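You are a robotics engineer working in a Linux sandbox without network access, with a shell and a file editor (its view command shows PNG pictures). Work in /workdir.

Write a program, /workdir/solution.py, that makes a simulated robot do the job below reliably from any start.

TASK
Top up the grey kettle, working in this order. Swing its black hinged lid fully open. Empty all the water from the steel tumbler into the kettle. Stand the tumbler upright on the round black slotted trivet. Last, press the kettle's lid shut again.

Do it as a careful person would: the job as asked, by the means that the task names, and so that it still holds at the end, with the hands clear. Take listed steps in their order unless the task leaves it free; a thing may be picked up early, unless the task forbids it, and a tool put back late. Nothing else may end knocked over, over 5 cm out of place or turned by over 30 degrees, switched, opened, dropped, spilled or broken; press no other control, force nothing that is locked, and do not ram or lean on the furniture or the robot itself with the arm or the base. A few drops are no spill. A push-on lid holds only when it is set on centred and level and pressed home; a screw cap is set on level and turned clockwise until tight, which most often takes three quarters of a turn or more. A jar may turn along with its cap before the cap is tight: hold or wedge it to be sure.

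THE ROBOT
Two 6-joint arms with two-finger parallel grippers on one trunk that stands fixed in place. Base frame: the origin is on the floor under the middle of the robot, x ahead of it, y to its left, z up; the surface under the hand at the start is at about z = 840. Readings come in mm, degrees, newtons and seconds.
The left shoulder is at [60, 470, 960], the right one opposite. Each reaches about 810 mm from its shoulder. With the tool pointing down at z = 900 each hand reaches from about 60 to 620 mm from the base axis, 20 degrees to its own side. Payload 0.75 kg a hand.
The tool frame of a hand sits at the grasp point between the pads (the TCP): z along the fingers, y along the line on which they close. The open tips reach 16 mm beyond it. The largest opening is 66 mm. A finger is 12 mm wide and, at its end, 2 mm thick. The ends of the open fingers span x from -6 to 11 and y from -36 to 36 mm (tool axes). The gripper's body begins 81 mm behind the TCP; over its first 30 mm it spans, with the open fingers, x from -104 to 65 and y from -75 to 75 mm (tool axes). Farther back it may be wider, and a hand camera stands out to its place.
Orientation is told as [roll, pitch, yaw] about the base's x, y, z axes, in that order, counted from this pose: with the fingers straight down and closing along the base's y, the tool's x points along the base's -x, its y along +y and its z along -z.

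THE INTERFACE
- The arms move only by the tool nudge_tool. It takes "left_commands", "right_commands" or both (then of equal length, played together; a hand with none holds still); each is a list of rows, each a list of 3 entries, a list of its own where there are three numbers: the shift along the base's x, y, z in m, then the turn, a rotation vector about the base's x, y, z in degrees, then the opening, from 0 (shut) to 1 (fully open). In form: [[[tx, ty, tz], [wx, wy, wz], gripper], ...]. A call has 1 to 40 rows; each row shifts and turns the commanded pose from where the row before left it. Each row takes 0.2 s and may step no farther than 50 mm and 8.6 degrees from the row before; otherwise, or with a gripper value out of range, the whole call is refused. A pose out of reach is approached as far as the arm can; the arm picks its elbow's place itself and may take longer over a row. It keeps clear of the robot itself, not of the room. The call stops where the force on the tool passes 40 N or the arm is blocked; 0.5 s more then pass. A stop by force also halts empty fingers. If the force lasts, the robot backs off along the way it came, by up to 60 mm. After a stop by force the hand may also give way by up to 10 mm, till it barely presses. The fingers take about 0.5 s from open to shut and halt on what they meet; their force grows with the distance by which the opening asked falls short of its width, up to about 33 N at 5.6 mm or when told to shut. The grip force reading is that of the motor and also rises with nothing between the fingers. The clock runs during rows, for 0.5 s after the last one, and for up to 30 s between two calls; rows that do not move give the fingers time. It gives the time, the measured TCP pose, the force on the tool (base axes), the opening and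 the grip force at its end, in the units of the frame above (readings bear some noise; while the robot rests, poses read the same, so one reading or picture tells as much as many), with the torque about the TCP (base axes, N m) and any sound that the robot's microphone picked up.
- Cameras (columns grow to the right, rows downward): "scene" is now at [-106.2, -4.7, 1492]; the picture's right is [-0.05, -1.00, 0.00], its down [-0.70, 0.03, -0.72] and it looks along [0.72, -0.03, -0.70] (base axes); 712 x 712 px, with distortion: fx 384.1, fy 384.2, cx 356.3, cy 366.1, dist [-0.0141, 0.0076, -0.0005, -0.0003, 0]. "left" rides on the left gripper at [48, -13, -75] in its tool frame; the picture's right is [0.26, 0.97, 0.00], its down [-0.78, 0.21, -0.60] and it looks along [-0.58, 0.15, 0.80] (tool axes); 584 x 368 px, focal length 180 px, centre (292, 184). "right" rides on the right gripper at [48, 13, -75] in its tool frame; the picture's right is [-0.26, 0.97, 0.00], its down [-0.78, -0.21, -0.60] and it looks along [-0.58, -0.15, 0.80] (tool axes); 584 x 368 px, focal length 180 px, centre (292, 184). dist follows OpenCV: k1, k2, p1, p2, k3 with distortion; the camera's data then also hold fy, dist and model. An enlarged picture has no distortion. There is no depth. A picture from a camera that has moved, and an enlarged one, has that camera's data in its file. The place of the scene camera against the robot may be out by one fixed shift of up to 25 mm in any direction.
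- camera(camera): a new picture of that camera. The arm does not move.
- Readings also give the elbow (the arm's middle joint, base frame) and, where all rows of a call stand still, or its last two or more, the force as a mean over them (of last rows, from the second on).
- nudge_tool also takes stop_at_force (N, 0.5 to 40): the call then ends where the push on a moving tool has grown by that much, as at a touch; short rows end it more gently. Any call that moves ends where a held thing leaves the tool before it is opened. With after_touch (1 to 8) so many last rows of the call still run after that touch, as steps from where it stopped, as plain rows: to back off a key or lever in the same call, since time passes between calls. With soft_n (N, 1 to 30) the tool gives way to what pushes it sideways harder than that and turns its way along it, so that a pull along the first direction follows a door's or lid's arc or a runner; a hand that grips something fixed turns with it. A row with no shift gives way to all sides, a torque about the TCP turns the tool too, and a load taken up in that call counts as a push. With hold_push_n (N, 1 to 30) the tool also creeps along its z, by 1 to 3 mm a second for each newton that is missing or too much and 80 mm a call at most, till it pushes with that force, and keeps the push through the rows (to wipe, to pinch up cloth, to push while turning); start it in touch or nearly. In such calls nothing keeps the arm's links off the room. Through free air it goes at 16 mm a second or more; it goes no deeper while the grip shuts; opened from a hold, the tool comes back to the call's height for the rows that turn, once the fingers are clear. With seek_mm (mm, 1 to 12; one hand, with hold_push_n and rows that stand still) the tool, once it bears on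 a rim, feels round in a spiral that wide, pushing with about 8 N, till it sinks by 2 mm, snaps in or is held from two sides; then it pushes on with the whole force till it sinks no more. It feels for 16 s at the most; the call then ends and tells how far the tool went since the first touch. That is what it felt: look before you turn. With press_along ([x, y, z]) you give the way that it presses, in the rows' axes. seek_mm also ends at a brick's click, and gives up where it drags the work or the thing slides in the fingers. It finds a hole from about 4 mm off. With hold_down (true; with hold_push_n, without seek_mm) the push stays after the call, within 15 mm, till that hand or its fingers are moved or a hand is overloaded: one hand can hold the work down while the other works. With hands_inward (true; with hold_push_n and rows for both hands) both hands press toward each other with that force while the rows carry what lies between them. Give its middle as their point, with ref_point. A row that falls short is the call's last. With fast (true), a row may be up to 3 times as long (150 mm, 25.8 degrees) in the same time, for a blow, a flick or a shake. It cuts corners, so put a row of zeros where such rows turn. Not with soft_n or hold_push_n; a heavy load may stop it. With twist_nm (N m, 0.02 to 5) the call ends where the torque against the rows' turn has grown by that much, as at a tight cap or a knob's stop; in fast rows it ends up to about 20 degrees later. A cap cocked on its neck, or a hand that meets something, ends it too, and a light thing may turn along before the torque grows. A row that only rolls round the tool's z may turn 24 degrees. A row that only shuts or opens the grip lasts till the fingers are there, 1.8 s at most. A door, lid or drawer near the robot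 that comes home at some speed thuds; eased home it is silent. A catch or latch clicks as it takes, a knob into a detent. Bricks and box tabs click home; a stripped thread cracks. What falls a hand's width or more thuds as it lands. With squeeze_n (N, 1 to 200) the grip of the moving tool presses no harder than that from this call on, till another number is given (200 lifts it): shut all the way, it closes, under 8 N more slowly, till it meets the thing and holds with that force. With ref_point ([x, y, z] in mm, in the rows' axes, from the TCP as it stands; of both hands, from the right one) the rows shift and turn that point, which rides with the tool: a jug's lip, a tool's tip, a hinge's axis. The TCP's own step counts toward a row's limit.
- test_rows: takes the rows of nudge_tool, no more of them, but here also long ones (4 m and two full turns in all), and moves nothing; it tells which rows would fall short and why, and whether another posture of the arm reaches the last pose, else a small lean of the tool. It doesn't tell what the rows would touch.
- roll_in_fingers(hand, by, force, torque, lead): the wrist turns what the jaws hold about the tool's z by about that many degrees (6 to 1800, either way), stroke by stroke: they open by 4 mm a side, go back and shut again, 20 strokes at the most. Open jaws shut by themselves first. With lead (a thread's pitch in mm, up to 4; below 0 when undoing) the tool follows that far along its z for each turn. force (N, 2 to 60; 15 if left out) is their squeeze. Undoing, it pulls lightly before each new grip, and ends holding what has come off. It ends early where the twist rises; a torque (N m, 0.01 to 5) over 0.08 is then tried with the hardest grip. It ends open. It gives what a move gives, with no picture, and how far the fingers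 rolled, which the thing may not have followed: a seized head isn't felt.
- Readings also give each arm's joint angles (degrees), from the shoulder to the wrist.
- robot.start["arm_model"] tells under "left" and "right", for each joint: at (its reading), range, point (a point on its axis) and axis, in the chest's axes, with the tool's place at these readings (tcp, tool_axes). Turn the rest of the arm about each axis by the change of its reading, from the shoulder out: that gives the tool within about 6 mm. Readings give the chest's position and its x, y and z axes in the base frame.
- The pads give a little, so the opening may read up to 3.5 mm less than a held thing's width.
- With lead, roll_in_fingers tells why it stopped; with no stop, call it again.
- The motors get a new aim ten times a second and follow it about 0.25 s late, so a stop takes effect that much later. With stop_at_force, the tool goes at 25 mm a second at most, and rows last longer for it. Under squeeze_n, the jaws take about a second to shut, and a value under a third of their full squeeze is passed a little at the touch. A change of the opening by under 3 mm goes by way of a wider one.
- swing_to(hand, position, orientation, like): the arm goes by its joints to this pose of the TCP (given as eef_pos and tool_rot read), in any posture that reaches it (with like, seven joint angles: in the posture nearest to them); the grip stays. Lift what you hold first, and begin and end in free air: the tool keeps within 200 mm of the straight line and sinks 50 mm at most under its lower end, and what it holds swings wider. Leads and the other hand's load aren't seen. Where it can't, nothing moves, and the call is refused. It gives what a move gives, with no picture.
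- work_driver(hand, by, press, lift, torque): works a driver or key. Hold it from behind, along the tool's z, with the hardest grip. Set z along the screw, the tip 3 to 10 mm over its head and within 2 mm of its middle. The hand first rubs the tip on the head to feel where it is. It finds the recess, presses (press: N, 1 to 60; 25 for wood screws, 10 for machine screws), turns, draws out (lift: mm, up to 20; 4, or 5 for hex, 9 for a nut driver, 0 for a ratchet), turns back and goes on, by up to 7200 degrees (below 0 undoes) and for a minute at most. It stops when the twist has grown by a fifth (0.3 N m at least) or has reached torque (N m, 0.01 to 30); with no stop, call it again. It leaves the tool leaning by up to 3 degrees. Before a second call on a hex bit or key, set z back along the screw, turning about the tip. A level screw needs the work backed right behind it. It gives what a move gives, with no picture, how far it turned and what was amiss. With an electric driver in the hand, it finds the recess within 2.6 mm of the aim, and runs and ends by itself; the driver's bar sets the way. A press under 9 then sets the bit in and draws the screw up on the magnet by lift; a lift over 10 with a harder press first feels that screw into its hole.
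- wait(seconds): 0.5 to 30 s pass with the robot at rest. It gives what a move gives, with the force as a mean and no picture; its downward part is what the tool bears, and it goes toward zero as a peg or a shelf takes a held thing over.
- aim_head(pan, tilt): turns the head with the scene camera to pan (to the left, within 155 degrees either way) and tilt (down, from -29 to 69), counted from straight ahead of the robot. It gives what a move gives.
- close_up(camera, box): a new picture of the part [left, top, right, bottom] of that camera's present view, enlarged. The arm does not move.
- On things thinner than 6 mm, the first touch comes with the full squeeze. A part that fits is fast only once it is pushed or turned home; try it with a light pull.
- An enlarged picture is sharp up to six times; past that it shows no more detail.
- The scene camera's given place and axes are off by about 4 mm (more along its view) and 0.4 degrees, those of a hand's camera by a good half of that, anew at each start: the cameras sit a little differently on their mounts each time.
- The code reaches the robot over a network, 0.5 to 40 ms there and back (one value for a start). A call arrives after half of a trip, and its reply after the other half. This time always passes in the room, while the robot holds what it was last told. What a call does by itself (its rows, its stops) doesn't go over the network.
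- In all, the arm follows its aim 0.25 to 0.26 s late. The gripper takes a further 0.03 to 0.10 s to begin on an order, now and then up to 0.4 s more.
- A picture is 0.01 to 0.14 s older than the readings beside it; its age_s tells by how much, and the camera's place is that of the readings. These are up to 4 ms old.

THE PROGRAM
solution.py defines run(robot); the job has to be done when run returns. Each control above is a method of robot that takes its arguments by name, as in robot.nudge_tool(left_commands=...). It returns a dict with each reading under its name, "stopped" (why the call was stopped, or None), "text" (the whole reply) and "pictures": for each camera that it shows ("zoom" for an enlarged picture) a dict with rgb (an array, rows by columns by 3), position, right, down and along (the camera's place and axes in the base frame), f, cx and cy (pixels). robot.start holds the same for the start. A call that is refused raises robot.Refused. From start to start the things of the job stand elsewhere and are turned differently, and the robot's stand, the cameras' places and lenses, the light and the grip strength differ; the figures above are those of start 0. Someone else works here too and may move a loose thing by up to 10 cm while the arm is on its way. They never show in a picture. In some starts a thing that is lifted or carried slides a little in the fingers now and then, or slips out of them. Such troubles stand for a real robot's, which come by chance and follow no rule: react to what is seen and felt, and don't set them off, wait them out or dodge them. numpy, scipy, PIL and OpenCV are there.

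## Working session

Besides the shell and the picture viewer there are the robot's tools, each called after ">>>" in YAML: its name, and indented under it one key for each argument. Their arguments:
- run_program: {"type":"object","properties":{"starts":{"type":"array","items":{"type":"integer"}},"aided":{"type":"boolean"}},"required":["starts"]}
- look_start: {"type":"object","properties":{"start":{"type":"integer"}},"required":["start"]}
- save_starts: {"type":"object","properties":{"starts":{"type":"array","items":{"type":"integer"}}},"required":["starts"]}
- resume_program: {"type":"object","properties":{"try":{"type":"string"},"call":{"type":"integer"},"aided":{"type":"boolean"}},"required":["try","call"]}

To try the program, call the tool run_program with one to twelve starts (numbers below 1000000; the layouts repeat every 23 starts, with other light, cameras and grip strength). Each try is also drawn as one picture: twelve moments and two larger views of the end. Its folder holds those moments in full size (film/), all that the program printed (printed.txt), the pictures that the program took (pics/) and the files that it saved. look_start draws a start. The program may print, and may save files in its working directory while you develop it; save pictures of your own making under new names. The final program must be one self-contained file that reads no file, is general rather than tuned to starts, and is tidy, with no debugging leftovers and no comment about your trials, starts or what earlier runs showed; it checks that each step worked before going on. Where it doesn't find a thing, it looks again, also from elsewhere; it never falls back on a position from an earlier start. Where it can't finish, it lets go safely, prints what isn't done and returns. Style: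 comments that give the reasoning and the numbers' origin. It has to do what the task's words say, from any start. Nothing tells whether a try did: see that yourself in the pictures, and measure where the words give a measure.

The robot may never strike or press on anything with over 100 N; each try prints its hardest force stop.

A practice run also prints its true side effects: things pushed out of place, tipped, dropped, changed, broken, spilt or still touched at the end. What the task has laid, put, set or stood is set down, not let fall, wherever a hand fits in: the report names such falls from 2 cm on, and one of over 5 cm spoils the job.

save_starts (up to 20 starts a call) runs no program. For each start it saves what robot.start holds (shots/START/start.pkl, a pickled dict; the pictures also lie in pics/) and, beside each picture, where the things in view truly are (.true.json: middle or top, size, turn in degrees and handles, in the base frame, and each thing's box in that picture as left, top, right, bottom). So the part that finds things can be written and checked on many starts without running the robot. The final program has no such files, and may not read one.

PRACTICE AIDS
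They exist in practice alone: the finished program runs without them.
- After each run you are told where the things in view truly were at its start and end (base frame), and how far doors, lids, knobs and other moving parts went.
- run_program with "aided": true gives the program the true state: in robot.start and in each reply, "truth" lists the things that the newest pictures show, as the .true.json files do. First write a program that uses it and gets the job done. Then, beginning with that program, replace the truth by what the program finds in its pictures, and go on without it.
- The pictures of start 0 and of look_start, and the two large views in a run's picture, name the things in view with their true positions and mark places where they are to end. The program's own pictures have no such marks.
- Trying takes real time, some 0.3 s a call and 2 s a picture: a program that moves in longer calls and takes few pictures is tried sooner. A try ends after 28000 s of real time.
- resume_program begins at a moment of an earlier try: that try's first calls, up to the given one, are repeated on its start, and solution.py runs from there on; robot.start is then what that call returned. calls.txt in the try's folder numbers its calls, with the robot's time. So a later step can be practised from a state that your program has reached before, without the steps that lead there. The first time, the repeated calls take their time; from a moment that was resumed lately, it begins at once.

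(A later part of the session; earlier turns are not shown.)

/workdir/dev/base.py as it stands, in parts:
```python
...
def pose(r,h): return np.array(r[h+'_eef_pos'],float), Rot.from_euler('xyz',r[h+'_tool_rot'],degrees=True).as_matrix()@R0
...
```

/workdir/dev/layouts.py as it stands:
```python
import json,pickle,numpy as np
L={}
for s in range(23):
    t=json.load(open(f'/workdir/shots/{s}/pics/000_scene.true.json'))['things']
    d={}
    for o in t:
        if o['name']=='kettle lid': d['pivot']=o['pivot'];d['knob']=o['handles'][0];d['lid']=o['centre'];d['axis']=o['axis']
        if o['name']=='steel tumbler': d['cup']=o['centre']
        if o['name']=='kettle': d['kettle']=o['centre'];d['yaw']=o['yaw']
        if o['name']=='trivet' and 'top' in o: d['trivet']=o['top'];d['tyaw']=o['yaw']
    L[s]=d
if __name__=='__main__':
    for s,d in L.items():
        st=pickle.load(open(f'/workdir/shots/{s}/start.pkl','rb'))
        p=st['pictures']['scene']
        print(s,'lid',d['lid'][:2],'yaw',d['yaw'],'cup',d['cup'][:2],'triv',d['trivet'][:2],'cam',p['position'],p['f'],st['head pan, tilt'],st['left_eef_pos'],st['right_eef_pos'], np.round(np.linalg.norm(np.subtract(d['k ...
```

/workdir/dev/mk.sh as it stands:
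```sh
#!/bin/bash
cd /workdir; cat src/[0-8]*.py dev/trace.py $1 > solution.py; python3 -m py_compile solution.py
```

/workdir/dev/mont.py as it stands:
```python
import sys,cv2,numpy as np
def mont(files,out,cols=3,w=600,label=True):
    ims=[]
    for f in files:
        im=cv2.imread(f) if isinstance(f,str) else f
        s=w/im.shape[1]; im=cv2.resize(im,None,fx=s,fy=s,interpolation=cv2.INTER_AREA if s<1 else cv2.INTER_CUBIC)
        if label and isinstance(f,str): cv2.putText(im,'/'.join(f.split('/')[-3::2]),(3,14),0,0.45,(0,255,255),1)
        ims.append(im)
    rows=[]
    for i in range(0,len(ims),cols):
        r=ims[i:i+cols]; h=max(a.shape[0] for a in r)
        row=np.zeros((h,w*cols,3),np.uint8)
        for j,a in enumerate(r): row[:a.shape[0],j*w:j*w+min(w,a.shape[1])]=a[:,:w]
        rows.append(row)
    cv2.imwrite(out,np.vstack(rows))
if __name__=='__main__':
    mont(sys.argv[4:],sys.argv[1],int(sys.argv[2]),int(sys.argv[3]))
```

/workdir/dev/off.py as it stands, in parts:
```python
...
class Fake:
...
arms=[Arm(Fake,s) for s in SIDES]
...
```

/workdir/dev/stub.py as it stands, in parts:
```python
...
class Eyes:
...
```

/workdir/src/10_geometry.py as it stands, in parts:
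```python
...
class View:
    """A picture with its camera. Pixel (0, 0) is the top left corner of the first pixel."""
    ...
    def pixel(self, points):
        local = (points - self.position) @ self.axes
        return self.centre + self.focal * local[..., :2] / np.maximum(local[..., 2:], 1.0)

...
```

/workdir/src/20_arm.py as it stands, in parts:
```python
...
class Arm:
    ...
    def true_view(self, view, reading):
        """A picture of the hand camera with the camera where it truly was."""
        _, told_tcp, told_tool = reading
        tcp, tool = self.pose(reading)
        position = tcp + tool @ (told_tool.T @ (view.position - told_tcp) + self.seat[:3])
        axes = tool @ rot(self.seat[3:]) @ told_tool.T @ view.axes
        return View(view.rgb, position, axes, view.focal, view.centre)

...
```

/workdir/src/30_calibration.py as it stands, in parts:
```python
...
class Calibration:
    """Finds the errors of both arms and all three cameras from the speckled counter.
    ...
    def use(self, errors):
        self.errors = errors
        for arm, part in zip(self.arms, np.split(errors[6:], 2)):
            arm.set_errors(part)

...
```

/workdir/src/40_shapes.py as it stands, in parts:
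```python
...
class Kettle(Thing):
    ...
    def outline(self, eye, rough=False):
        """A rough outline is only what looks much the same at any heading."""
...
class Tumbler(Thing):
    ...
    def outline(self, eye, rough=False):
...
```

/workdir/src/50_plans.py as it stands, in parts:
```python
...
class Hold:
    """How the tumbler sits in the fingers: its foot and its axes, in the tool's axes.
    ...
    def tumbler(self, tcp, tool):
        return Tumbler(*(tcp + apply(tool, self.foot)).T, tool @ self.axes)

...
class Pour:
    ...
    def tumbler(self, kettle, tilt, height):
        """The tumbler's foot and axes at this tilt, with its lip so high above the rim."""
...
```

>>> run_program:
  starts: [62,56,29,61,69,87,78,40]
  aided: true

```text
start 62: the program crashed; ended at 163 s after 136 calls; force stops 0; side effects: none; picture: runs/034_start62/film.png
truly, at the start (base frame, mm): kettle lid middle [395.0, 38.0, 1039.0], turned to -0.0 degrees (shut 0.0, open 82.0); steel tumbler middle [283.0, -161.0, 888.0], turned 150.0 degrees; kettle middle [390.0, 66.0, 938.0], turned 101.0 degrees; trivet top [340.0, -361.0, 858.0], turned -103.0 degrees; trivet middle [340.0, -361.0, 849.0], turned -103.0 degrees; small steel bowl middle [580.0, 550.0, 858.0], turned -90.0 degrees
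truly, at the end (base frame, mm): kettle lid middle [385.0, 87.0, 1096.0], turned to 82.0 degrees (shut 0.0, open 82.0); steel tumbler middle [283.0, -161.0, 888.0], turned 150.0 degrees; kettle middle [390.0, 66.0, 938.0], turned 101.0 degrees; trivet top [340.0, -361.0, 858.0], turned -103.0 degrees; trivet middle [340.0, -361.0, 849.0], turned -103.0 degrees; small steel bowl middle [580.0, 550.0, 858.0], turned -90.0 degrees
truly, parts that move: kettle lid turns from 0 (shut) to 82 (open) degrees: -0 at the start, -0 to 82 on the way, 82 at the end; kettle switch turns from 0 (shut) to 14 (open) degrees: -0 at the start, -0 to -0 on the way, -0 at the end; top drawer slides from 0 (shut) to 465 (open) mm: 0 at the start, 0 to 0 on the way, 0 at the end; gas cock turns from 0 (shut) to 90 (open) degrees: -0 at the start, -0 to -0 on the way, -0 at the end; right burner knob turns from 0 (shut) to 170 (open) degrees: 0 at the start, 0 to 0 on the way, 0 at the end
Traceback (most recent call last):
  File "solution.py", line 2068, in run
    _run3(robot)
    ~~~~~^^^^^^^
  File "solution.py", line 2028, in run
    try: _run(spy)
         ~~~~^^^^^
  File "solution.py", line 1936, in run
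    job.do(step)
    ~~~~~~^^^^^^
  File "solution.py", line 1913, in do
    return step()
  File "solution.py", line 1992, in g
    try: r=f(self,*a,**k)
           ~^^^^^^^^^^^^^
  File "solution.py", line 1850, in empty_tumbler
    pour = self.fetch(plans, onward)
  File "solution.py", line 1992, in g
    try: r=f(self,*a,**k)
           ~^^^^^^^^^^^^^
  File "solution.py", line 1828, in fetch
    self.pick_up(route[0])
    ~~~~~~~~~~~~^^^^^^^^^^
  File "solution.py", line 2058, in p
    try: return pick(self,stand)
                ~~~~^^^^^^^^^^^^
  File "solution.py", line 1991, in g
    if name not in('look','confirm','check_hold'): log('>',name,*[short(x) for x in a],'call',self.robot.n,'t',self.robot.last['time'])
                                                                  ~~~~~^^^
  File "solution.py", line 1985, in short
    if hasattr(x,'cost'): return type(x).__name__+str({k:(v.side if k=='arm' else np.round(v,1).tolist()) for k,v in vars(x).items()})
                                                                                  ~~~~~~~~^^^^^
TypeError: unsupported operand type(s) for *: 'function' and 'float'

start 56: the program crashed; ended at 160 s after 126 calls; force stops 0; side effects: none; picture: runs/034_start56/film.png
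truly, at the start (base frame, mm): kettle lid middle [557.0, 99.0, 1039.0], turned to -0.0 degrees (shut 0.0, open 82.0); steel tumbler middle [295.0, -199.0, 888.0], turned 152.0 degrees; kettle middle [583.0, 110.0, 938.0], turned 25.0 degrees; trivet top [457.0, -210.0, 858.0], turned 86.0 degrees; trivet middle [457.0, -210.0, 849.0], turned 86.0 degrees; water bowl middle [620.0, 400.0, 872.0], turned -90.0 degrees; small steel bowl middle [580.0, 650.0, 858.0], turned -90.0 degrees
truly, at the end (base frame, mm): kettle lid middle [602.0, 120.0, 1096.0], turned to 82.0 degrees (shut 0.0, open 82.0); steel tumbler middle [295.0, -199.0, 888.0], turned 152.0 degrees; kettle middle [582.0, 110.0, 938.0], turned 24.0 degrees; trivet top [457.0, -210.0, 858.0], turned 86.0 degrees; trivet middle [457.0, -210.0, 849.0], turned 86.0 degrees; water bowl middle [620.0, 400.0, 872.0], turned -90.0 degrees; small steel bowl middle [580.0, 650.0, 858.0], turned -90.0 degrees
truly, parts that move: kettle lid turns from 0 (shut) to 82 (open) degrees: -0 at the start, -0 to 82 on the way, 82 at the end; top drawer slides from 0 (shut) to 465 (open) mm: 0 at the start, 0 to 0 on the way, 0 at the end; gas cock turns from 0 (shut) to 90 (open) degrees: -0 at the start, -0 to -0 on the way, -0 at the end; kettle switch turns from 0 (shut) to 14 (open) degrees: -0 at the start, -0 to -0 on the way, 0 at the end
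Traceback (most recent call last):
  File "solution.py", line 2068, in run
    _run3(robot)
    ~~~~~^^^^^^^
  File "solution.py", line 2028, in run
    try: _run(spy)
         ~~~~^^^^^
  File "solution.py", line 1936, in run
    job.do(step)
    ~~~~~~^^^^^^
  File "solution.py", line 1913, in do
    return step()
  File "solution.py", line 1992, in g
    try: r=f(self,*a,**k)
           ~^^^^^^^^^^^^^
  File "solution.py", line 1850, in empty_tumbler
    pour = self.fetch(plans, onward)
  File "solution.py", line 1992, in g
    try: r=f(self,*a,**k)
           ~^^^^^^^^^^^^^
  File "solution.py", line 1828, in fetch
    self.pick_up(route[0])
    ~~~~~~~~~~~~^^^^^^^^^^
  File "solution.py", line 2058, in p
    try: return pick(self,stand)
                ~~~~^^^^^^^^^^^^
  File "solution.py", line 1991, in g
    if name not in('look','confirm','check_hold'): log('>',name,*[short(x) for x in a],'call',self.robot.n,'t',self.robot.last['time'])
                                                                  ~~~~~^^^
  File "solution.py", line 1985, in short
    if hasattr(x,'cost'): return type(x).__name__+str({k:(v.side if k=='arm' else np.round(v,1).tolist()) for k,v in vars(x).items()})
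                                                                                  ~~~~~~~~^^^^^
TypeError: unsupported operand type(s) for *: 'function' and 'float'

start 29: the program crashed; ended at 160 s after 130 calls; force stops 0; side effects: none; picture: runs/034_start29/film.png
truly, at the start (base frame, mm): kettle lid middle [469.0, 104.0, 1039.0], turned to -0.0 degrees (shut 0.0, open 82.0); steel tumbler middle [265.0, -1.0, 888.0], turned -171.0 degrees; kettle middle [485.0, 81.0, 938.0], turned -55.0 degrees; trivet top [361.0, -229.0, 858.0], turned 78.0 degrees; trivet middle [361.0, -229.0, 849.0], turned 78.0 degrees; water bowl middle [620.0, 400.0, 872.0], turned -90.0 degrees
truly, at the end (base frame, mm): kettle lid middle [498.0, 63.0, 1096.0], turned to 81.8 degrees (shut 0.0, open 82.0); steel tumbler middle [265.0, -1.0, 888.0], turned -171.0 degrees; kettle middle [485.0, 80.0, 938.0], turned -56.0 degrees; trivet top [361.0, -229.0, 858.0], turned 78.0 degrees; trivet middle [361.0, -229.0, 849.0], turned 78.0 degrees; water bowl middle [620.0, 400.0, 872.0], turned -90.0 degrees; insulated casserole middle [657.0, -491.0, 895.0], turned -90.0 degrees
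truly, parts that move: kettle lid turns from 0 (shut) to 82 (open) degrees: -0 at the start, -0 to 82 on the way, 81.8 at the end; kettle switch turns from 0 (shut) to 14 (open) degrees: -0 at the start, -0 to -0 on the way, 0 at the end; top drawer slides from 0 (shut) to 465 (open) mm: 0 at the start, 0 to 0 on the way, 0 at the end; right burner knob turns from 0 (shut) to 170 (open) degrees: 0 at the start, 0 to 0 on the way, 0 at the end; gas cock turns from 0 (shut) to 90 (open) degrees: -0 at the start, -0 to -0 on the way, -0 at the end
Traceback (most recent call last):
  File "solution.py", line 2068, in run
    _run3(robot)
    ~~~~~^^^^^^^
  File "solution.py", line 2028, in run
    try: _run(spy)
         ~~~~^^^^^
  File "solution.py", line 1936, in run
    job.do(step)
    ~~~~~~^^^^^^
  File "solution.py", line 1913, in do
    return step()
  File "solution.py", line 1992, in g
    try: r=f(self,*a,**k)
           ~^^^^^^^^^^^^^
  File "solution.py", line 1850, in empty_tumbler
    pour = self.fetch(plans, onward)
  File "solution.py", line 1992, in g
    try: r=f(self,*a,**k)
           ~^^^^^^^^^^^^^
  File "solution.py", line 1828, in fetch
    self.pick_up(route[0])
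    ~~~~~~~~~~~~^^^^^^^^^^
  File "solution.py", line 2058, in p
    try: return pick(self,stand)
                ~~~~^^^^^^^^^^^^
  File "solution.py", line 1991, in g
    if name not in('look','confirm','check_hold'): log('>',name,*[short(x) for x in a],'call',self.robot.n,'t',self.robot.last['time'])
                                                                  ~~~~~^^^
  File "solution.py", line 1985, in short
    if hasattr(x,'cost'): return type(x).__name__+str({k:(v.side if k=='arm' else np.round(v,1).tolist()) for k,v in vars(x).items()})
                                                                                  ~~~~~~~~^^^^^
TypeError: unsupported operand type(s) for *: 'function' and 'float'

start 61: the program crashed; ended at 160 s after 132 calls; force stops 0; side effects: none; picture: runs/034_start61/film.png
truly, at the start (base frame, mm): kettle lid middle [446.0, 59.0, 1039.0], turned to -0.0 degrees (shut 0.0, open 82.0); steel tumbler middle [362.0, -110.0, 888.0], turned -26.0 degrees; kettle middle [449.0, 87.0, 938.0], turned 85.0 degrees; trivet top [399.0, -296.0, 858.0], turned 83.0 degrees; trivet middle [399.0, -296.0, 849.0], turned 83.0 degrees; small steel bowl middle [580.0, 600.0, 858.0], turned -90.0 degrees; water bowl middle [620.0, 350.0, 872.0], turned -90.0 degrees
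truly, at the end (base frame, mm): kettle lid middle [451.0, 109.0, 1096.0], turned to 82.0 degrees (shut 0.0, open 82.0); steel tumbler middle [362.0, -110.0, 888.0], turned -26.0 degrees; kettle middle [449.0, 87.0, 938.0], turned 85.0 degrees; trivet top [399.0, -296.0, 858.0], turned 83.0 degrees; trivet middle [399.0, -296.0, 849.0], turned 83.0 degrees; small steel bowl middle [580.0, 600.0, 858.0], turned -90.0 degrees; water bowl middle [620.0, 350.0, 872.0], turned -90.0 degrees
truly, parts that move: kettle lid turns from 0 (shut) to 82 (open) degrees: -0 at the start, -0 to 82 on the way, 82 at the end; top drawer slides from 0 (shut) to 465 (open) mm: 0 at the start, 0 to 0 on the way, 0 at the end; kettle switch turns from 0 (shut) to 14 (open) degrees: -0 at the start, -0 to -0 on the way, 0 at the end; right burner knob turns from 0 (shut) to 170 (open) degrees: 0 at the start, 0 to 0 on the way, 0 at the end; gas cock turns from 0 (shut) to 90 (open) degrees: -0 at the start, -0 to -0 on the way, -0 at the end
Traceback (most recent call last):
  File "solution.py", line 2068, in run
    _run3(robot)
    ~~~~~^^^^^^^
  File "solution.py", line 2028, in run
    try: _run(spy)
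         ~~~~^^^^^
  File "solution.py", line 1936, in run
    job.do(step)
    ~~~~~~^^^^^^
  File "solution.py", line 1913, in do
    return step()
  File "solution.py", line 1992, in g
    try: r=f(self,*a,**k)
           ~^^^^^^^^^^^^^
  File "solution.py", line 1850, in empty_tumbler
    pour = self.fetch(plans, onward)
  File "solution.py", line 1992, in g
    try: r=f(self,*a,**k)
           ~^^^^^^^^^^^^^
  File "solution.py", line 1828, in fetch
    self.pick_up(route[0])
    ~~~~~~~~~~~~^^^^^^^^^^
  File "solution.py", line 2058, in p
    try: return pick(self,stand)
                ~~~~^^^^^^^^^^^^
  File "solution.py", line 1991, in g
    if name not in('look','confirm','check_hold'): log('>',name,*[short(x) for x in a],'call',self.robot.n,'t',self.robot.last['time'])
                                                                  ~~~~~^^^
  File "solution.py", line 1985, in short
    if hasattr(x,'cost'): return type(x).__name__+str({k:(v.side if k=='arm' else np.round(v,1).tolist()) for k,v in vars(x).items()})
                                                                                  ~~~~~~~~^^^^^
TypeError: unsupported operand type(s) for *: 'function' and 'float'

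start 69: the program crashed; ended at 161 s after 130 calls; force stops 0; side effects: none; picture: runs/034_start69/film.png
truly, at the start (base frame, mm): kettle lid middle [444.0, 23.0, 1039.0], turned to -0.0 degrees (shut 0.0, open 82.0); steel tumbler middle [264.0, 50.0, 888.0], turned -94.0 degrees; kettle middle [440.0, 51.0, 938.0], turned 99.0 degrees; trivet top [470.0, -235.0, 858.0], turned 88.0 degrees; trivet middle [470.0, -235.0, 849.0], turned 88.0 degrees; water bowl middle [620.0, 400.0, 872.0], turned -90.0 degrees
truly, at the end (base frame, mm): kettle lid middle [435.0, 74.0, 1096.0], turned to 82.0 degrees (shut 0.0, open 82.0); steel tumbler middle [264.0, 50.0, 888.0], turned -94.0 degrees; kettle middle [440.0, 53.0, 938.0], turned 102.0 degrees; trivet top [470.0, -235.0, 858.0], turned 88.0 degrees; trivet middle [470.0, -235.0, 849.0], turned 88.0 degrees; water bowl middle [620.0, 400.0, 872.0], turned -90.0 degrees; small steel bowl middle [580.0, 650.0, 858.0], turned -90.0 degrees
truly, parts that move: kettle lid turns from 0 (shut) to 82 (open) degrees: -0 at the start, -0 to 82 on the way, 82 at the end; kettle switch turns from 0 (shut) to 14 (open) degrees: -0 at the start, -0 to -0 on the way, -0 at the end; top drawer slides from 0 (shut) to 465 (open) mm: 0 at the start, 0 to 0 on the way, 0 at the end; right burner knob turns from 0 (shut) to 170 (open) degrees: 0 at the start, 0 to 0 on the way, 0 at the end; gas cock turns from 0 (shut) to 90 (open) degrees: -0 at the start, -0 to -0 on the way, -0 at the end
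Traceback (most recent call last):
  File "solution.py", line 2068, in run
    _run3(robot)
    ~~~~~^^^^^^^
  File "solution.py", line 2028, in run
    try: _run(spy)
         ~~~~^^^^^
  File "solution.py", line 1936, in run
    job.do(step)
    ~~~~~~^^^^^^
  File "solution.py", line 1913, in do
    return step()
  File "solution.py", line 1992, in g
    try: r=f(self,*a,**k)
           ~^^^^^^^^^^^^^
  File "solution.py", line 1850, in empty_tumbler
    pour = self.fetch(plans, onward)
  File "solution.py", line 1992, in g
    try: r=f(self,*a,**k)
           ~^^^^^^^^^^^^^
  File "solution.py", line 1828, in fetch
    self.pick_up(route[0])
    ~~~~~~~~~~~~^^^^^^^^^^
  File "solution.py", line 2058, in p
    try: return pick(self,stand)
                ~~~~^^^^^^^^^^^^
  File "solution.py", line 1991, in g
    if name not in('look','confirm','check_hold'): log('>',name,*[short(x) for x in a],'call',self.robot.n,'t',self.robot.last['time'])
                                                                  ~~~~~^^^
  File "solution.py", line 1985, in short
    if hasattr(x,'cost'): return type(x).__name__+str({k:(v.side if k=='arm' else np.round(v,1).tolist()) for k,v in vars(x).items()})
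                                                                                  ~~~~~~~~^^^^^
TypeError: unsupported operand type(s) for *: 'function' and 'float'

start 87: the program crashed; ended at 165 s after 134 calls; force stops 0; side effects: none; picture: runs/034_start87/film.png
truly, at the start (base frame, mm): kettle lid middle [574.0, 35.0, 1039.0], turned to -0.0 degrees (shut 0.0, open 82.0); steel tumbler middle [287.0, -67.0, 888.0], turned -156.0 degrees; kettle middle [546.0, 38.0, 938.0], turned 174.0 degrees; trivet top [460.0, -180.0, 858.0], turned -90.0 degrees; water bowl middle [620.0, 400.0, 872.0], turned -90.0 degrees; trivet middle [460.0, -180.0, 849.0], turned -90.0 degrees; small steel bowl middle [580.0, 650.0, 858.0], turned -90.0 degrees
truly, at the end (base frame, mm): kettle lid middle [524.0, 40.0, 1096.0], turned to 81.9 degrees (shut 0.0, open 82.0); steel tumbler middle [287.0, -67.0, 888.0], turned -156.0 degrees; kettle middle [546.0, 38.0, 938.0], turned 174.0 degrees; trivet top [460.0, -180.0, 858.0], turned -90.0 degrees; water bowl middle [620.0, 400.0, 872.0], turned -90.0 degrees; small steel bowl middle [580.0, 650.0, 858.0], turned -90.0 degrees; trivet middle [460.0, -180.0, 849.0], turned -90.0 degrees
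truly, parts that move: kettle lid turns from 0 (shut) to 82 (open) degrees: -0 at the start, -0 to 81.9 on the way, 81.9 at the end; kettle switch turns from 0 (shut) to 14 (open) degrees: -0 at the start, -0 to -0 on the way, 0 at the end; top drawer slides from 0 (shut) to 465 (open) mm: 0 at the start, 0 to 0 on the way, 0 at the end; gas cock turns from 0 (shut) to 90 (open) degrees: -0 at the start, -0 to -0 on the way, -0 at the end; right burner knob turns from 0 (shut) to 170 (open) degrees: 0 at the start, 0 to 0 on the way, 0 at the end
Traceback (most recent call last):
  File "solution.py", line 2068, in run
    _run3(robot)
    ~~~~~^^^^^^^
  File "solution.py", line 2028, in run
    try: _run(spy)
         ~~~~^^^^^
  File "solution.py", line 1936, in run
    job.do(step)
    ~~~~~~^^^^^^
  File "solution.py", line 1913, in do
    return step()
  File "solution.py", line 1992, in g
    try: r=f(self,*a,**k)
           ~^^^^^^^^^^^^^
  File "solution.py", line 1850, in empty_tumbler
    pour = self.fetch(plans, onward)
  File "solution.py", line 1992, in g
    try: r=f(self,*a,**k)
           ~^^^^^^^^^^^^^
  File "solution.py", line 1828, in fetch
    self.pick_up(route[0])
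    ~~~~~~~~~~~~^^^^^^^^^^
  File "solution.py", line 2058, in p
    try: return pick(self,stand)
                ~~~~^^^^^^^^^^^^
  File "solution.py", line 1991, in g
    if name not in('look','confirm','check_hold'): log('>',name,*[short(x) for x in a],'call',self.robot.n,'t',self.robot.last['time'])
                                                                  ~~~~~^^^
  File "solution.py", line 1985, in short
    if hasattr(x,'cost'): return type(x).__name__+str({k:(v.side if k=='arm' else np.round(v,1).tolist()) for k,v in vars(x).items()})
                                                                                  ~~~~~~~~^^^^^
TypeError: unsupported operand type(s) for *: 'function' and 'float'

start 78: the program crashed; ended at 168 s after 151 calls; force stops 0; side effects: none; picture: runs/034_start78/film.png
truly, at the start (base frame, mm): kettle lid middle [498.0, 149.0, 1039.0], turned to -0.0 degrees (shut 0.0, open 82.0); steel tumbler middle [280.0, -105.0, 888.0], turned 25.0 degrees; kettle middle [500.0, 177.0, 938.0], turned 86.0 degrees; trivet top [452.0, -181.0, 858.0], turned -92.0 degrees; water bowl middle [620.0, 450.0, 872.0], turned -90.0 degrees; trivet middle [452.0, -181.0, 849.0], turned -92.0 degrees
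truly, at the end (base frame, mm): kettle lid middle [501.0, 199.0, 1096.0], turned to 82.0 degrees (shut 0.0, open 82.0); steel tumbler middle [280.0, -105.0, 888.0], turned 25.0 degrees; kettle middle [500.0, 177.0, 938.0], turned 86.0 degrees; trivet top [452.0, -181.0, 858.0], turned -92.0 degrees; water bowl middle [620.0, 450.0, 872.0], turned -90.0 degrees; trivet middle [452.0, -181.0, 849.0], turned -92.0 degrees
truly, parts that move: kettle lid turns from 0 (shut) to 82 (open) degrees: -0 at the start, -0 to 82 on the way, 82 at the end; kettle switch turns from 0 (shut) to 14 (open) degrees: -0 at the start, -0 to -0 on the way, 0 at the end; top drawer slides from 0 (shut) to 465 (open) mm: 0 at the start, 0 to 0 on the way, 0 at the end; gas cock turns from 0 (shut) to 90 (open) degrees: -0 at the start, -0 to -0 on the way, -0 at the end
Traceback (most recent call last):
  File "solution.py", line 2068, in run
    _run3(robot)
    ~~~~~^^^^^^^
  File "solution.py", line 2028, in run
    try: _run(spy)
         ~~~~^^^^^
  File "solution.py", line 1936, in run
    job.do(step)
    ~~~~~~^^^^^^
  File "solution.py", line 1913, in do
    return step()
  File "solution.py", line 1992, in g
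    try: r=f(self,*a,**k)
           ~^^^^^^^^^^^^^
  File "solution.py", line 1850, in empty_tumbler
    pour = self.fetch(plans, onward)
  File "solution.py", line 1992, in g
    try: r=f(self,*a,**k)
           ~^^^^^^^^^^^^^
  File "solution.py", line 1828, in fetch
    self.pick_up(route[0])
    ~~~~~~~~~~~~^^^^^^^^^^
  File "solution.py", line 2058, in p
    try: return pick(self,stand)
                ~~~~^^^^^^^^^^^^
  File "solution.py", line 1991, in g
    if name not in('look','confirm','check_hold'): log('>',name,*[short(x) for x in a],'call',self.robot.n,'t',self.robot.last['time'])
                                                                  ~~~~~^^^
  File "solution.py", line 1985, in short
    if hasattr(x,'cost'): return type(x).__name__+str({k:(v.side if k=='arm' else np.round(v,1).tolist()) for k,v in vars(x).items()})
                                                                                  ~~~~~~~~^^^^^
TypeError: unsupported operand type(s) for *: 'function' and 'float'

start 40: the program crashed; ended at 164 s after 131 calls; force stops 0; side effects: none; picture: runs/034_start40/film.png
truly, at the start (base frame, mm): kettle lid middle [357.0, 87.0, 1039.0], turned to -0.0 degrees (shut 0.0, open 82.0); steel tumbler middle [282.0, -185.0, 888.0], turned -103.0 degrees; kettle middle [380.0, 102.0, 938.0], turned 34.0 degrees; trivet top [460.0, -180.0, 858.0], turned -90.0 degrees; water bowl middle [620.0, 400.0, 872.0], turned -90.0 degrees; trivet middle [460.0, -180.0, 849.0], turned -90.0 degrees
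truly, at the end (base frame, mm): kettle lid middle [398.0, 115.0, 1096.0], turned to 82.0 degrees (shut 0.0, open 82.0); steel tumbler middle [282.0, -185.0, 888.0], turned -103.0 degrees; kettle middle [380.0, 102.0, 938.0], turned 34.0 degrees; trivet top [460.0, -180.0, 858.0], turned -90.0 degrees; water bowl middle [620.0, 400.0, 872.0], turned -90.0 degrees; small steel bowl middle [580.0, 650.0, 858.0], turned -90.0 degrees
truly, parts that move: kettle lid turns from 0 (shut) to 82 (open) degrees: -0 at the start, -0 to 82 on the way, 82 at the end; kettle switch turns from 0 (shut) to 14 (open) degrees: -0 at the start, -0 to -0 on the way, 0 at the end; top drawer slides from 0 (shut) to 465 (open) mm: 0 at the start, 0 to 0 on the way, 0 at the end; right burner knob turns from 0 (shut) to 170 (open) degrees: 0 at the start, 0 to 0 on the way, 0 at the end; gas cock turns from 0 (shut) to 90 (open) degrees: -0 at the start, -0 to -0 on the way, -0 at the end
Traceback (most recent call last):
  File "solution.py", line 2068, in run
    _run3(robot)
    ~~~~~^^^^^^^
  File "solution.py", line 2028, in run
    try: _run(spy)
         ~~~~^^^^^
  File "solution.py", line 1936, in run
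    job.do(step)
    ~~~~~~^^^^^^
  File "solution.py", line 1913, in do
    return step()
  File "solution.py", line 1992, in g
    try: r=f(self,*a,**k)
           ~^^^^^^^^^^^^^
  File "solution.py", line 1850, in empty_tumbler
    pour = self.fetch(plans, onward)
  File "solution.py", line 1992, in g
    try: r=f(self,*a,**k)
           ~^^^^^^^^^^^^^
  File "solution.py", line 1828, in fetch
    self.pick_up(route[0])
    ~~~~~~~~~~~~^^^^^^^^^^
  File "solution.py", line 2058, in p
    try: return pick(self,stand)
                ~~~~^^^^^^^^^^^^
  File "solution.py", line 1991, in g
    if name not in('look','confirm','check_hold'): log('>',name,*[short(x) for x in a],'call',self.robot.n,'t',self.robot.last['time'])
                                                                  ~~~~~^^^
  File "solution.py", line 1985, in short
    if hasattr(x,'cost'): return type(x).__name__+str({k:(v.side if k=='arm' else np.round(v,1).tolist()) for k,v in vars(x).items()})
                                                                                  ~~~~~~~~^^^^^
TypeError: unsupported operand type(s) for *: 'function' and 'float'
```

```bash
cd /workdir && sed -i "s/for k,v in vars(x).items()})/for k,v in vars(x).items() if not callable(v)})/" dev/trace.py && grep -c "not callable" dev/trace.py && (cat dev/collect.py; echo "OFFSET=True") > /tmp/x.py; dev/mk.sh /tmp/x.py
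```

```text
1
```

>>> run_program:
  starts: [62]
  aided: true

```text
start 62: the program ran to its end; ended at 313 s after 243 calls; force stops 0; side effects: none; picture: runs/035_start62/film.png
truly, at the start (base frame, mm): kettle lid middle [395.0, 38.0, 1039.0], turned to -0.0 degrees (shut 0.0, open 82.0); steel tumbler middle [283.0, -161.0, 888.0], turned 150.0 degrees; kettle middle [390.0, 66.0, 938.0], turned 101.0 degrees; trivet top [340.0, -361.0, 858.0], turned -103.0 degrees; trivet middle [340.0, -361.0, 849.0], turned -103.0 degrees; small steel bowl middle [580.0, 550.0, 858.0], turned -90.0 degrees
truly, at the end (base frame, mm): kettle lid middle [395.0, 38.0, 1039.0], turned to -0.0 degrees (shut 0.0, open 82.0); steel tumbler middle [344.0, -361.0, 906.0], turned -160.0 degrees; kettle middle [390.0, 66.0, 938.0], turned 101.0 degrees; trivet top [340.0, -361.0, 858.0], turned -103.0 degrees; trivet middle [340.0, -361.0, 849.0], turned -103.0 degrees; small steel bowl middle [580.0, 550.0, 858.0], turned -90.0 degrees
truly, parts that move: kettle lid turns from 0 (shut) to 82 (open) degrees: -0 at the start, -0 to 82 on the way, -0 at the end; kettle switch turns from 0 (shut) to 14 (open) degrees: -0 at the start, -0 to -0 on the way, 0 at the end; top drawer slides from 0 (shut) to 465 (open) mm: 0 at the start, 0 to 0 on the way, 0 at the end; gas cock turns from 0 (shut) to 90 (open) degrees: -0 at the start, -0 to -0 on the way, -0 at the end; right burner knob turns from 0 (shut) to 170 (open) degrees: 0 at the start, 0 to 0 on the way, 0 at the end; left steelware cupboard door turns from 0 (shut) to 108 (open) degrees: 0 at the start, 0 to 0 on the way, 0 at the end
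Setback: the tumbler has slid in the fingers
Done.
```

```bash
cd /workdir && grep -E "hold|INJECT" runs/035_start62/log.txt | cut -c1-150; cat > dev/h1.py <<'EOF'
exec(open('/workdir/dev/off.py').read())
from mont import mont
class Replay:
    start=Fake.start
def load(d):
    cal=Calibration(arms); cal.use(d['errors'])
    for a,(q,r,o) in zip(arms,d['arms']): a.q,a.reading,a.opening,a.hold=q,r,o,None
    arm=arms[d['side']=='right']; arm.hold=Hold(*d['last'])
    eyes=Eyes(Fake,arms,cal); far,near=View(**d['far']),View(**d['near'])
    eyes.enlarged=lambda *a: far; eyes.picture=lambda arm: near
    return eyes,arm,far,near
def draw(view,things,scale=1):
    im=cv2.resize(cv2.convertScaleAbs(view.rgb[...,::-1],alpha=1.3),None,fx=scale,fy=scale)
    for t,c in things:
        for cu in t.outline(view.position):
            for p in view.pixel(cu):
                if np.isfinite(p).all() and abs(p).max()<5000: cv2.circle(im,tuple((p*scale).astype(int).tolist()),2,c,-1)
    return im
if __name__=='__main__':
    ims=[]
    for d in pickle.load(open(sys.argv[1]+'/holds.pkl','rb')):
        eyes,arm,far,near=load(d); v=arm.true_view(near,arm.reading)
        ims.append(draw(v,[(Hold(*d['got']).tumbler(*arm.pose()),(0,255,0))]))
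    mont(ims[:9],'/tmp/m.png',3,520)
EOF
python3 dev/h1.py runs/035_start62
```

```text
INJECT hold [ 4.8 38.  39.9  0. ]
  hold 153 [ 7. 36. 28.  0.] open 55.8 tilt 12.4 err [3.9 0.6 5. ] true tilt 0
  hold 156 [ 7.1 37.5 39.4 -1. ] open 55.8 tilt 10.8 err [ 3.4 -0.3  1. ] true tilt 11
  hold 161 [ 7.4 37.2 39.4 -1. ] open 55.8 tilt 10.9 err [ 3.  -0.3  0.8] true tilt 11
  hold 164 [ 8.2 37.2 40.1 -0.7] open 55.8 tilt 0.4 err [3.9 2.4 2.6] true tilt 0
  hold 169 [ 9.3 36.8 40.2 -0.3] open 54.9 tilt 0.4 err [ 2.8 -0.5  1.3] true tilt 1
  hold 173 [ 9.3 36.8 40.2 -0.3] open 54.9 tilt 44.5 err [ 3.4 -1.2  0.7] true tilt 45
  hold 181 [ 9.3 36.8 40.2 -0.3] open 54.6 tilt 108.1 err [ 3.  -0.8 -0.2] true tilt 108
  hold 188 [11.1 38.2 38.7 -0.7] open 54.3 tilt 2.0 err [ 2.1 -3.7  0.2] true tilt 2
```

View /tmp/m.png

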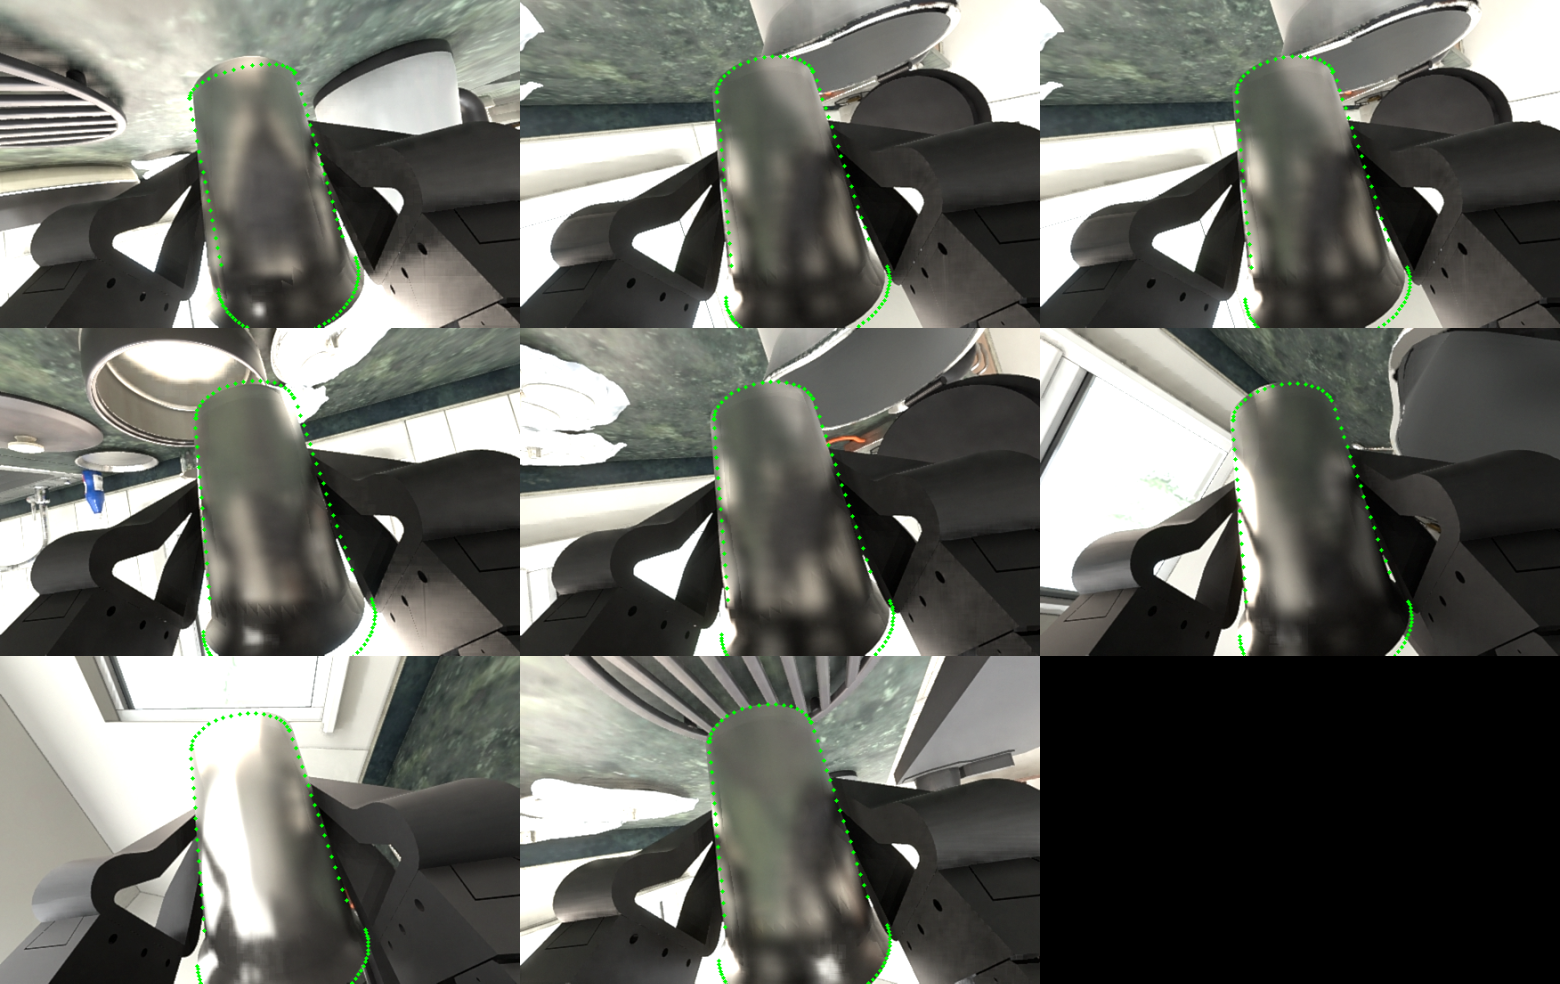

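>>> run_program:
  starts: [56,29,61,69,87,78,40]
  aided: true

```text
start 56: the program ran to its end; ended at 355 s after 258 calls; force stops 0; side effects: none; picture: runs/036_start56/film.png
truly, at the start (base frame, mm): kettle lid middle [557.0, 99.0, 1039.0], turned to -0.0 degrees (shut 0.0, open 82.0); steel tumbler middle [295.0, -199.0, 888.0], turned 152.0 degrees; kettle middle [583.0, 110.0, 938.0], turned 25.0 degrees; trivet top [457.0, -210.0, 858.0], turned 86.0 degrees; trivet middle [457.0, -210.0, 849.0], turned 86.0 degrees; water bowl middle [620.0, 400.0, 872.0], turned -90.0 degrees; small steel bowl middle [580.0, 650.0, 858.0], turned -90.0 degrees
truly, at the end (base frame, mm): kettle lid middle [558.0, 100.0, 1039.0], turned to -0.0 degrees (shut 0.0, open 82.0); steel tumbler middle [459.0, -211.0, 906.0], turned 130.0 degrees; kettle middle [584.0, 111.0, 938.0], turned 24.0 degrees; trivet top [457.0, -210.0, 858.0], turned 86.0 degrees; trivet middle [457.0, -210.0, 849.0], turned 86.0 degrees; water bowl middle [620.0, 400.0, 872.0], turned -90.0 degrees; small steel bowl middle [580.0, 650.0, 858.0], turned -90.0 degrees
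truly, parts that move: kettle lid turns from 0 (shut) to 82 (open) degrees: -0 at the start, -0 to 82 on the way, -0 at the end; top drawer slides from 0 (shut) to 465 (open) mm: 0 at the start, 0 to 0 on the way, 0 at the end; gas cock turns from 0 (shut) to 90 (open) degrees: -0 at the start, -0 to -0 on the way, -0 at the end; kettle switch turns from 0 (shut) to 14 (open) degrees: -0 at the start, -0 to -0 on the way, 0 at the end; second drawer slides from 0 (shut) to 465 (open) mm: 0 at the start, 0 to 0 on the way, 0 at the end
Done.

start 29: the program ran to its end; ended at 342 s after 257 calls; force stops 0; side effects: none; picture: runs/036_start29/film.png
truly, at the start (base frame, mm): kettle lid middle [469.0, 104.0, 1039.0], turned to -0.0 degrees (shut 0.0, open 82.0); steel tumbler middle [265.0, -1.0, 888.0], turned -171.0 degrees; kettle middle [485.0, 81.0, 938.0], turned -55.0 degrees; trivet top [361.0, -229.0, 858.0], turned 78.0 degrees; trivet middle [361.0, -229.0, 849.0], turned 78.0 degrees; water bowl middle [620.0, 400.0, 872.0], turned -90.0 degrees
truly, at the end (base frame, mm): kettle lid middle [471.0, 104.0, 1039.0], turned to -0.0 degrees (shut 0.0, open 82.0); steel tumbler middle [364.0, -232.0, 906.0], turned 128.0 degrees; kettle middle [486.0, 80.0, 938.0], turned -57.0 degrees; trivet top [361.0, -229.0, 858.0], turned 78.0 degrees; trivet middle [361.0, -229.0, 849.0], turned 78.0 degrees; water bowl middle [620.0, 400.0, 872.0], turned -90.0 degrees
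truly, parts that move: kettle lid turns from 0 (shut) to 82 (open) degrees: -0 at the start, -0 to 82 on the way, -0 at the end; kettle switch turns from 0 (shut) to 14 (open) degrees: -0 at the start, -0 to -0 on the way, 0 at the end; top drawer slides from 0 (shut) to 465 (open) mm: 0 at the start, 0 to 0 on the way, 0 at the end; right burner knob turns from 0 (shut) to 170 (open) degrees: 0 at the start, 0 to 0 on the way, 0 at the end; gas cock turns from 0 (shut) to 90 (open) degrees: -0 at the start, -0 to -0 on the way, -0 at the end; second drawer slides from 0 (shut) to 465 (open) mm: 0 at the start, 0 to 0 on the way, 0 at the end
Done.

start 61: the program ran to its end; ended at 314 s after 235 calls; force stops 0; side effects: none; picture: runs/036_start61/film.png
truly, at the start (base frame, mm): kettle lid middle [446.0, 59.0, 1039.0], turned to -0.0 degrees (shut 0.0, open 82.0); steel tumbler middle [362.0, -110.0, 888.0], turned -26.0 degrees; kettle middle [449.0, 87.0, 938.0], turned 85.0 degrees; trivet top [399.0, -296.0, 858.0], turned 83.0 degrees; trivet middle [399.0, -296.0, 849.0], turned 83.0 degrees; small steel bowl middle [580.0, 600.0, 858.0], turned -90.0 degrees; water bowl middle [620.0, 350.0, 872.0], turned -90.0 degrees
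truly, at the end (base frame, mm): kettle lid middle [446.0, 60.0, 1039.0], turned to -0.0 degrees (shut 0.0, open 82.0); steel tumbler middle [399.0, -297.0, 906.0], turned 24.0 degrees; kettle middle [449.0, 87.0, 938.0], turned 84.0 degrees; trivet top [399.0, -296.0, 858.0], turned 83.0 degrees; trivet middle [399.0, -296.0, 849.0], turned 83.0 degrees; small steel bowl middle [580.0, 600.0, 858.0], turned -90.0 degrees; water bowl middle [620.0, 350.0, 872.0], turned -90.0 degrees
truly, parts that move: kettle lid turns from 0 (shut) to 82 (open) degrees: -0 at the start, -0 to 81.8 on the way, -0 at the end; top drawer slides from 0 (shut) to 465 (open) mm: 0 at the start, 0 to 0 on the way, 0 at the end; kettle switch turns from 0 (shut) to 14 (open) degrees: -0 at the start, -0 to -0 on the way, 0 at the end; right burner knob turns from 0 (shut) to 170 (open) degrees: 0 at the start, 0 to 0 on the way, 0 at the end; gas cock turns from 0 (shut) to 90 (open) degrees: -0 at the start, -0 to -0 on the way, -0 at the end; second drawer slides from 0 (shut) to 465 (open) mm: 0 at the start, 0 to 0 on the way, 0 at the end
Setback: the tumbler has slid in the fingers
Done.

start 69: the program ran to its end; ended at 304 s after 228 calls; force stops 0; side effects: none; picture: runs/036_start69/film.png
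truly, at the start (base frame, mm): kettle lid middle [444.0, 23.0, 1039.0], turned to -0.0 degrees (shut 0.0, open 82.0); steel tumbler middle [264.0, 50.0, 888.0], turned -94.0 degrees; kettle middle [440.0, 51.0, 938.0], turned 99.0 degrees; trivet top [470.0, -235.0, 858.0], turned 88.0 degrees; trivet middle [470.0, -235.0, 849.0], turned 88.0 degrees; water bowl middle [620.0, 400.0, 872.0], turned -90.0 degrees
truly, at the end (base frame, mm): kettle lid middle [445.0, 26.0, 1039.0], turned to -0.0 degrees (shut 0.0, open 82.0); steel tumbler middle [475.0, -236.0, 906.0], turned -134.0 degrees; kettle middle [440.0, 53.0, 938.0], turned 102.0 degrees; trivet top [470.0, -235.0, 858.0], turned 87.0 degrees; trivet middle [470.0, -235.0, 849.0], turned 87.0 degrees; water bowl middle [620.0, 400.0, 872.0], turned -90.0 degrees; small steel bowl middle [580.0, 650.0, 858.0], turned -90.0 degrees
truly, parts that move: kettle lid turns from 0 (shut) to 82 (open) degrees: -0 at the start, -0 to 82 on the way, -0 at the end; kettle switch turns from 0 (shut) to 14 (open) degrees: -0 at the start, -0 to -0 on the way, 0 at the end; top drawer slides from 0 (shut) to 465 (open) mm: 0 at the start, 0 to 0 on the way, 0 at the end; right burner knob turns from 0 (shut) to 170 (open) degrees: 0 at the start, 0 to 0 on the way, 0 at the end; gas cock turns from 0 (shut) to 90 (open) degrees: -0 at the start, -0 to -0 on the way, -0 at the end; second drawer slides from 0 (shut) to 465 (open) mm: 0 at the start, 0 to 0 on the way, 0 at the end
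Done.

start 87: the program ran to its end; ended at 302 s after 241 calls; force stops 0; side effects: none; picture: runs/036_start87/film.png
truly, at the start (base frame, mm): kettle lid middle [574.0, 35.0, 1039.0], turned to -0.0 degrees (shut 0.0, open 82.0); steel tumbler middle [287.0, -67.0, 888.0], turned -156.0 degrees; kettle middle [546.0, 38.0, 938.0], turned 174.0 degrees; trivet top [460.0, -180.0, 858.0], turned -90.0 degrees; water bowl middle [620.0, 400.0, 872.0], turned -90.0 degrees; trivet middle [460.0, -180.0, 849.0], turned -90.0 degrees; small steel bowl middle [580.0, 650.0, 858.0], turned -90.0 degrees
truly, at the end (base frame, mm): kettle lid middle [524.0, 42.0, 1096.0], turned to 82.0 degrees (shut 0.0, open 82.0); steel tumbler middle [374.0, -55.0, 888.0], turned -148.0 degrees; kettle middle [546.0, 40.0, 938.0], turned 173.0 degrees; trivet top [460.0, -180.0, 858.0], turned -90.0 degrees; water bowl middle [620.0, 400.0, 872.0], turned -90.0 degrees; small steel bowl middle [580.0, 650.0, 858.0], turned -90.0 degrees; trivet middle [460.0, -180.0, 849.0], turned -90.0 degrees
truly, parts that move: kettle lid turns from 0 (shut) to 82 (open) degrees: -0 at the start, -0 to 82 on the way, 82 at the end; kettle switch turns from 0 (shut) to 14 (open) degrees: -0 at the start, -0 to -0 on the way, 0 at the end; top drawer slides from 0 (shut) to 465 (open) mm: 0 at the start, 0 to 0 on the way, 0 at the end; gas cock turns from 0 (shut) to 90 (open) degrees: -0 at the start, -0 to -0 on the way, -0 at the end; right burner knob turns from 0 (shut) to 170 (open) degrees: 0 at the start, 0 to 0 on the way, 0 at the end; second drawer slides from 0 (shut) to 465 (open) mm: 0 at the start, 0 to 0 on the way, 0 at the end
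Setback: the tumbler has slid in the fingers
Setback: neither arm can bring the tumbler there
Setback: neither arm can bring the tumbler there
Setback: neither arm can bring the tumbler there
Setback: neither arm can bring the tumbler there
Setback: neither arm can bring the tumbler there
Stopped: too many setbacks. Not done: emptying the tumbler into the kettle, standing the tumbler on the trivet, pressing the lid shut

start 78: the program ran to its end; ended at 365 s after 280 calls; force stops 0; side effects: none; picture: runs/036_start78/film.png
truly, at the start (base frame, mm): kettle lid middle [498.0, 149.0, 1039.0], turned to -0.0 degrees (shut 0.0, open 82.0); steel tumbler middle [280.0, -105.0, 888.0], turned 25.0 degrees; kettle middle [500.0, 177.0, 938.0], turned 86.0 degrees; trivet top [452.0, -181.0, 858.0], turned -92.0 degrees; water bowl middle [620.0, 450.0, 872.0], turned -90.0 degrees; trivet middle [452.0, -181.0, 849.0], turned -92.0 degrees
truly, at the end (base frame, mm): kettle lid middle [497.0, 149.0, 1039.0], turned to -0.0 degrees (shut 0.0, open 82.0); steel tumbler middle [454.0, -180.0, 906.0], turned 10.0 degrees; kettle middle [500.0, 177.0, 938.0], turned 86.0 degrees; trivet top [452.0, -181.0, 858.0], turned -92.0 degrees; water bowl middle [620.0, 450.0, 872.0], turned -90.0 degrees; trivet middle [452.0, -181.0, 849.0], turned -92.0 degrees
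truly, parts that move: kettle lid turns from 0 (shut) to 82 (open) degrees: -0 at the start, -0 to 82 on the way, -0 at the end; kettle switch turns from 0 (shut) to 14 (open) degrees: -0 at the start, -0 to -0 on the way, 0 at the end; top drawer slides from 0 (shut) to 465 (open) mm: 0 at the start, 0 to 0 on the way, 0 at the end; gas cock turns from 0 (shut) to 90 (open) degrees: -0 at the start, -0 to -0 on the way, -0 at the end; second drawer slides from 0 (shut) to 465 (open) mm: 0 at the start, 0 to 0 on the way, 0 at the end
Done.

start 40: the program ran to its end; ended at 297 s after 220 calls; force stops 0; side effects: none; picture: runs/036_start40/film.png
truly, at the start (base frame, mm): kettle lid middle [357.0, 87.0, 1039.0], turned to -0.0 degrees (shut 0.0, open 82.0); steel tumbler middle [282.0, -185.0, 888.0], turned -103.0 degrees; kettle middle [380.0, 102.0, 938.0], turned 34.0 degrees; trivet top [460.0, -180.0, 858.0], turned -90.0 degrees; water bowl middle [620.0, 400.0, 872.0], turned -90.0 degrees; trivet middle [460.0, -180.0, 849.0], turned -90.0 degrees
truly, at the end (base frame, mm): kettle lid middle [356.0, 87.0, 1039.0], turned to -0.0 degrees (shut 0.0, open 82.0); steel tumbler middle [462.0, -178.0, 906.0], turned -83.0 degrees; kettle middle [380.0, 102.0, 938.0], turned 33.0 degrees; trivet top [460.0, -180.0, 858.0], turned -90.0 degrees; water bowl middle [620.0, 400.0, 872.0], turned -90.0 degrees; small steel bowl middle [580.0, 650.0, 858.0], turned -90.0 degrees
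truly, parts that move: kettle lid turns from 0 (shut) to 82 (open) degrees: -0 at the start, -0 to 82 on the way, -0 at the end; kettle switch turns from 0 (shut) to 14 (open) degrees: -0 at the start, -0 to -0 on the way, 0 at the end; top drawer slides from 0 (shut) to 465 (open) mm: 0 at the start, 0 to 0 on the way, 0 at the end; right burner knob turns from 0 (shut) to 170 (open) degrees: 0 at the start, 0 to 0 on the way, 0 at the end; gas cock turns from 0 (shut) to 90 (open) degrees: -0 at the start, -0 to -0 on the way, -0 at the end; left steelware cupboard door turns from 0 (shut) to 108 (open) degrees: 0 at the start, 0 to 0 on the way, 0 at the end
Done.
```

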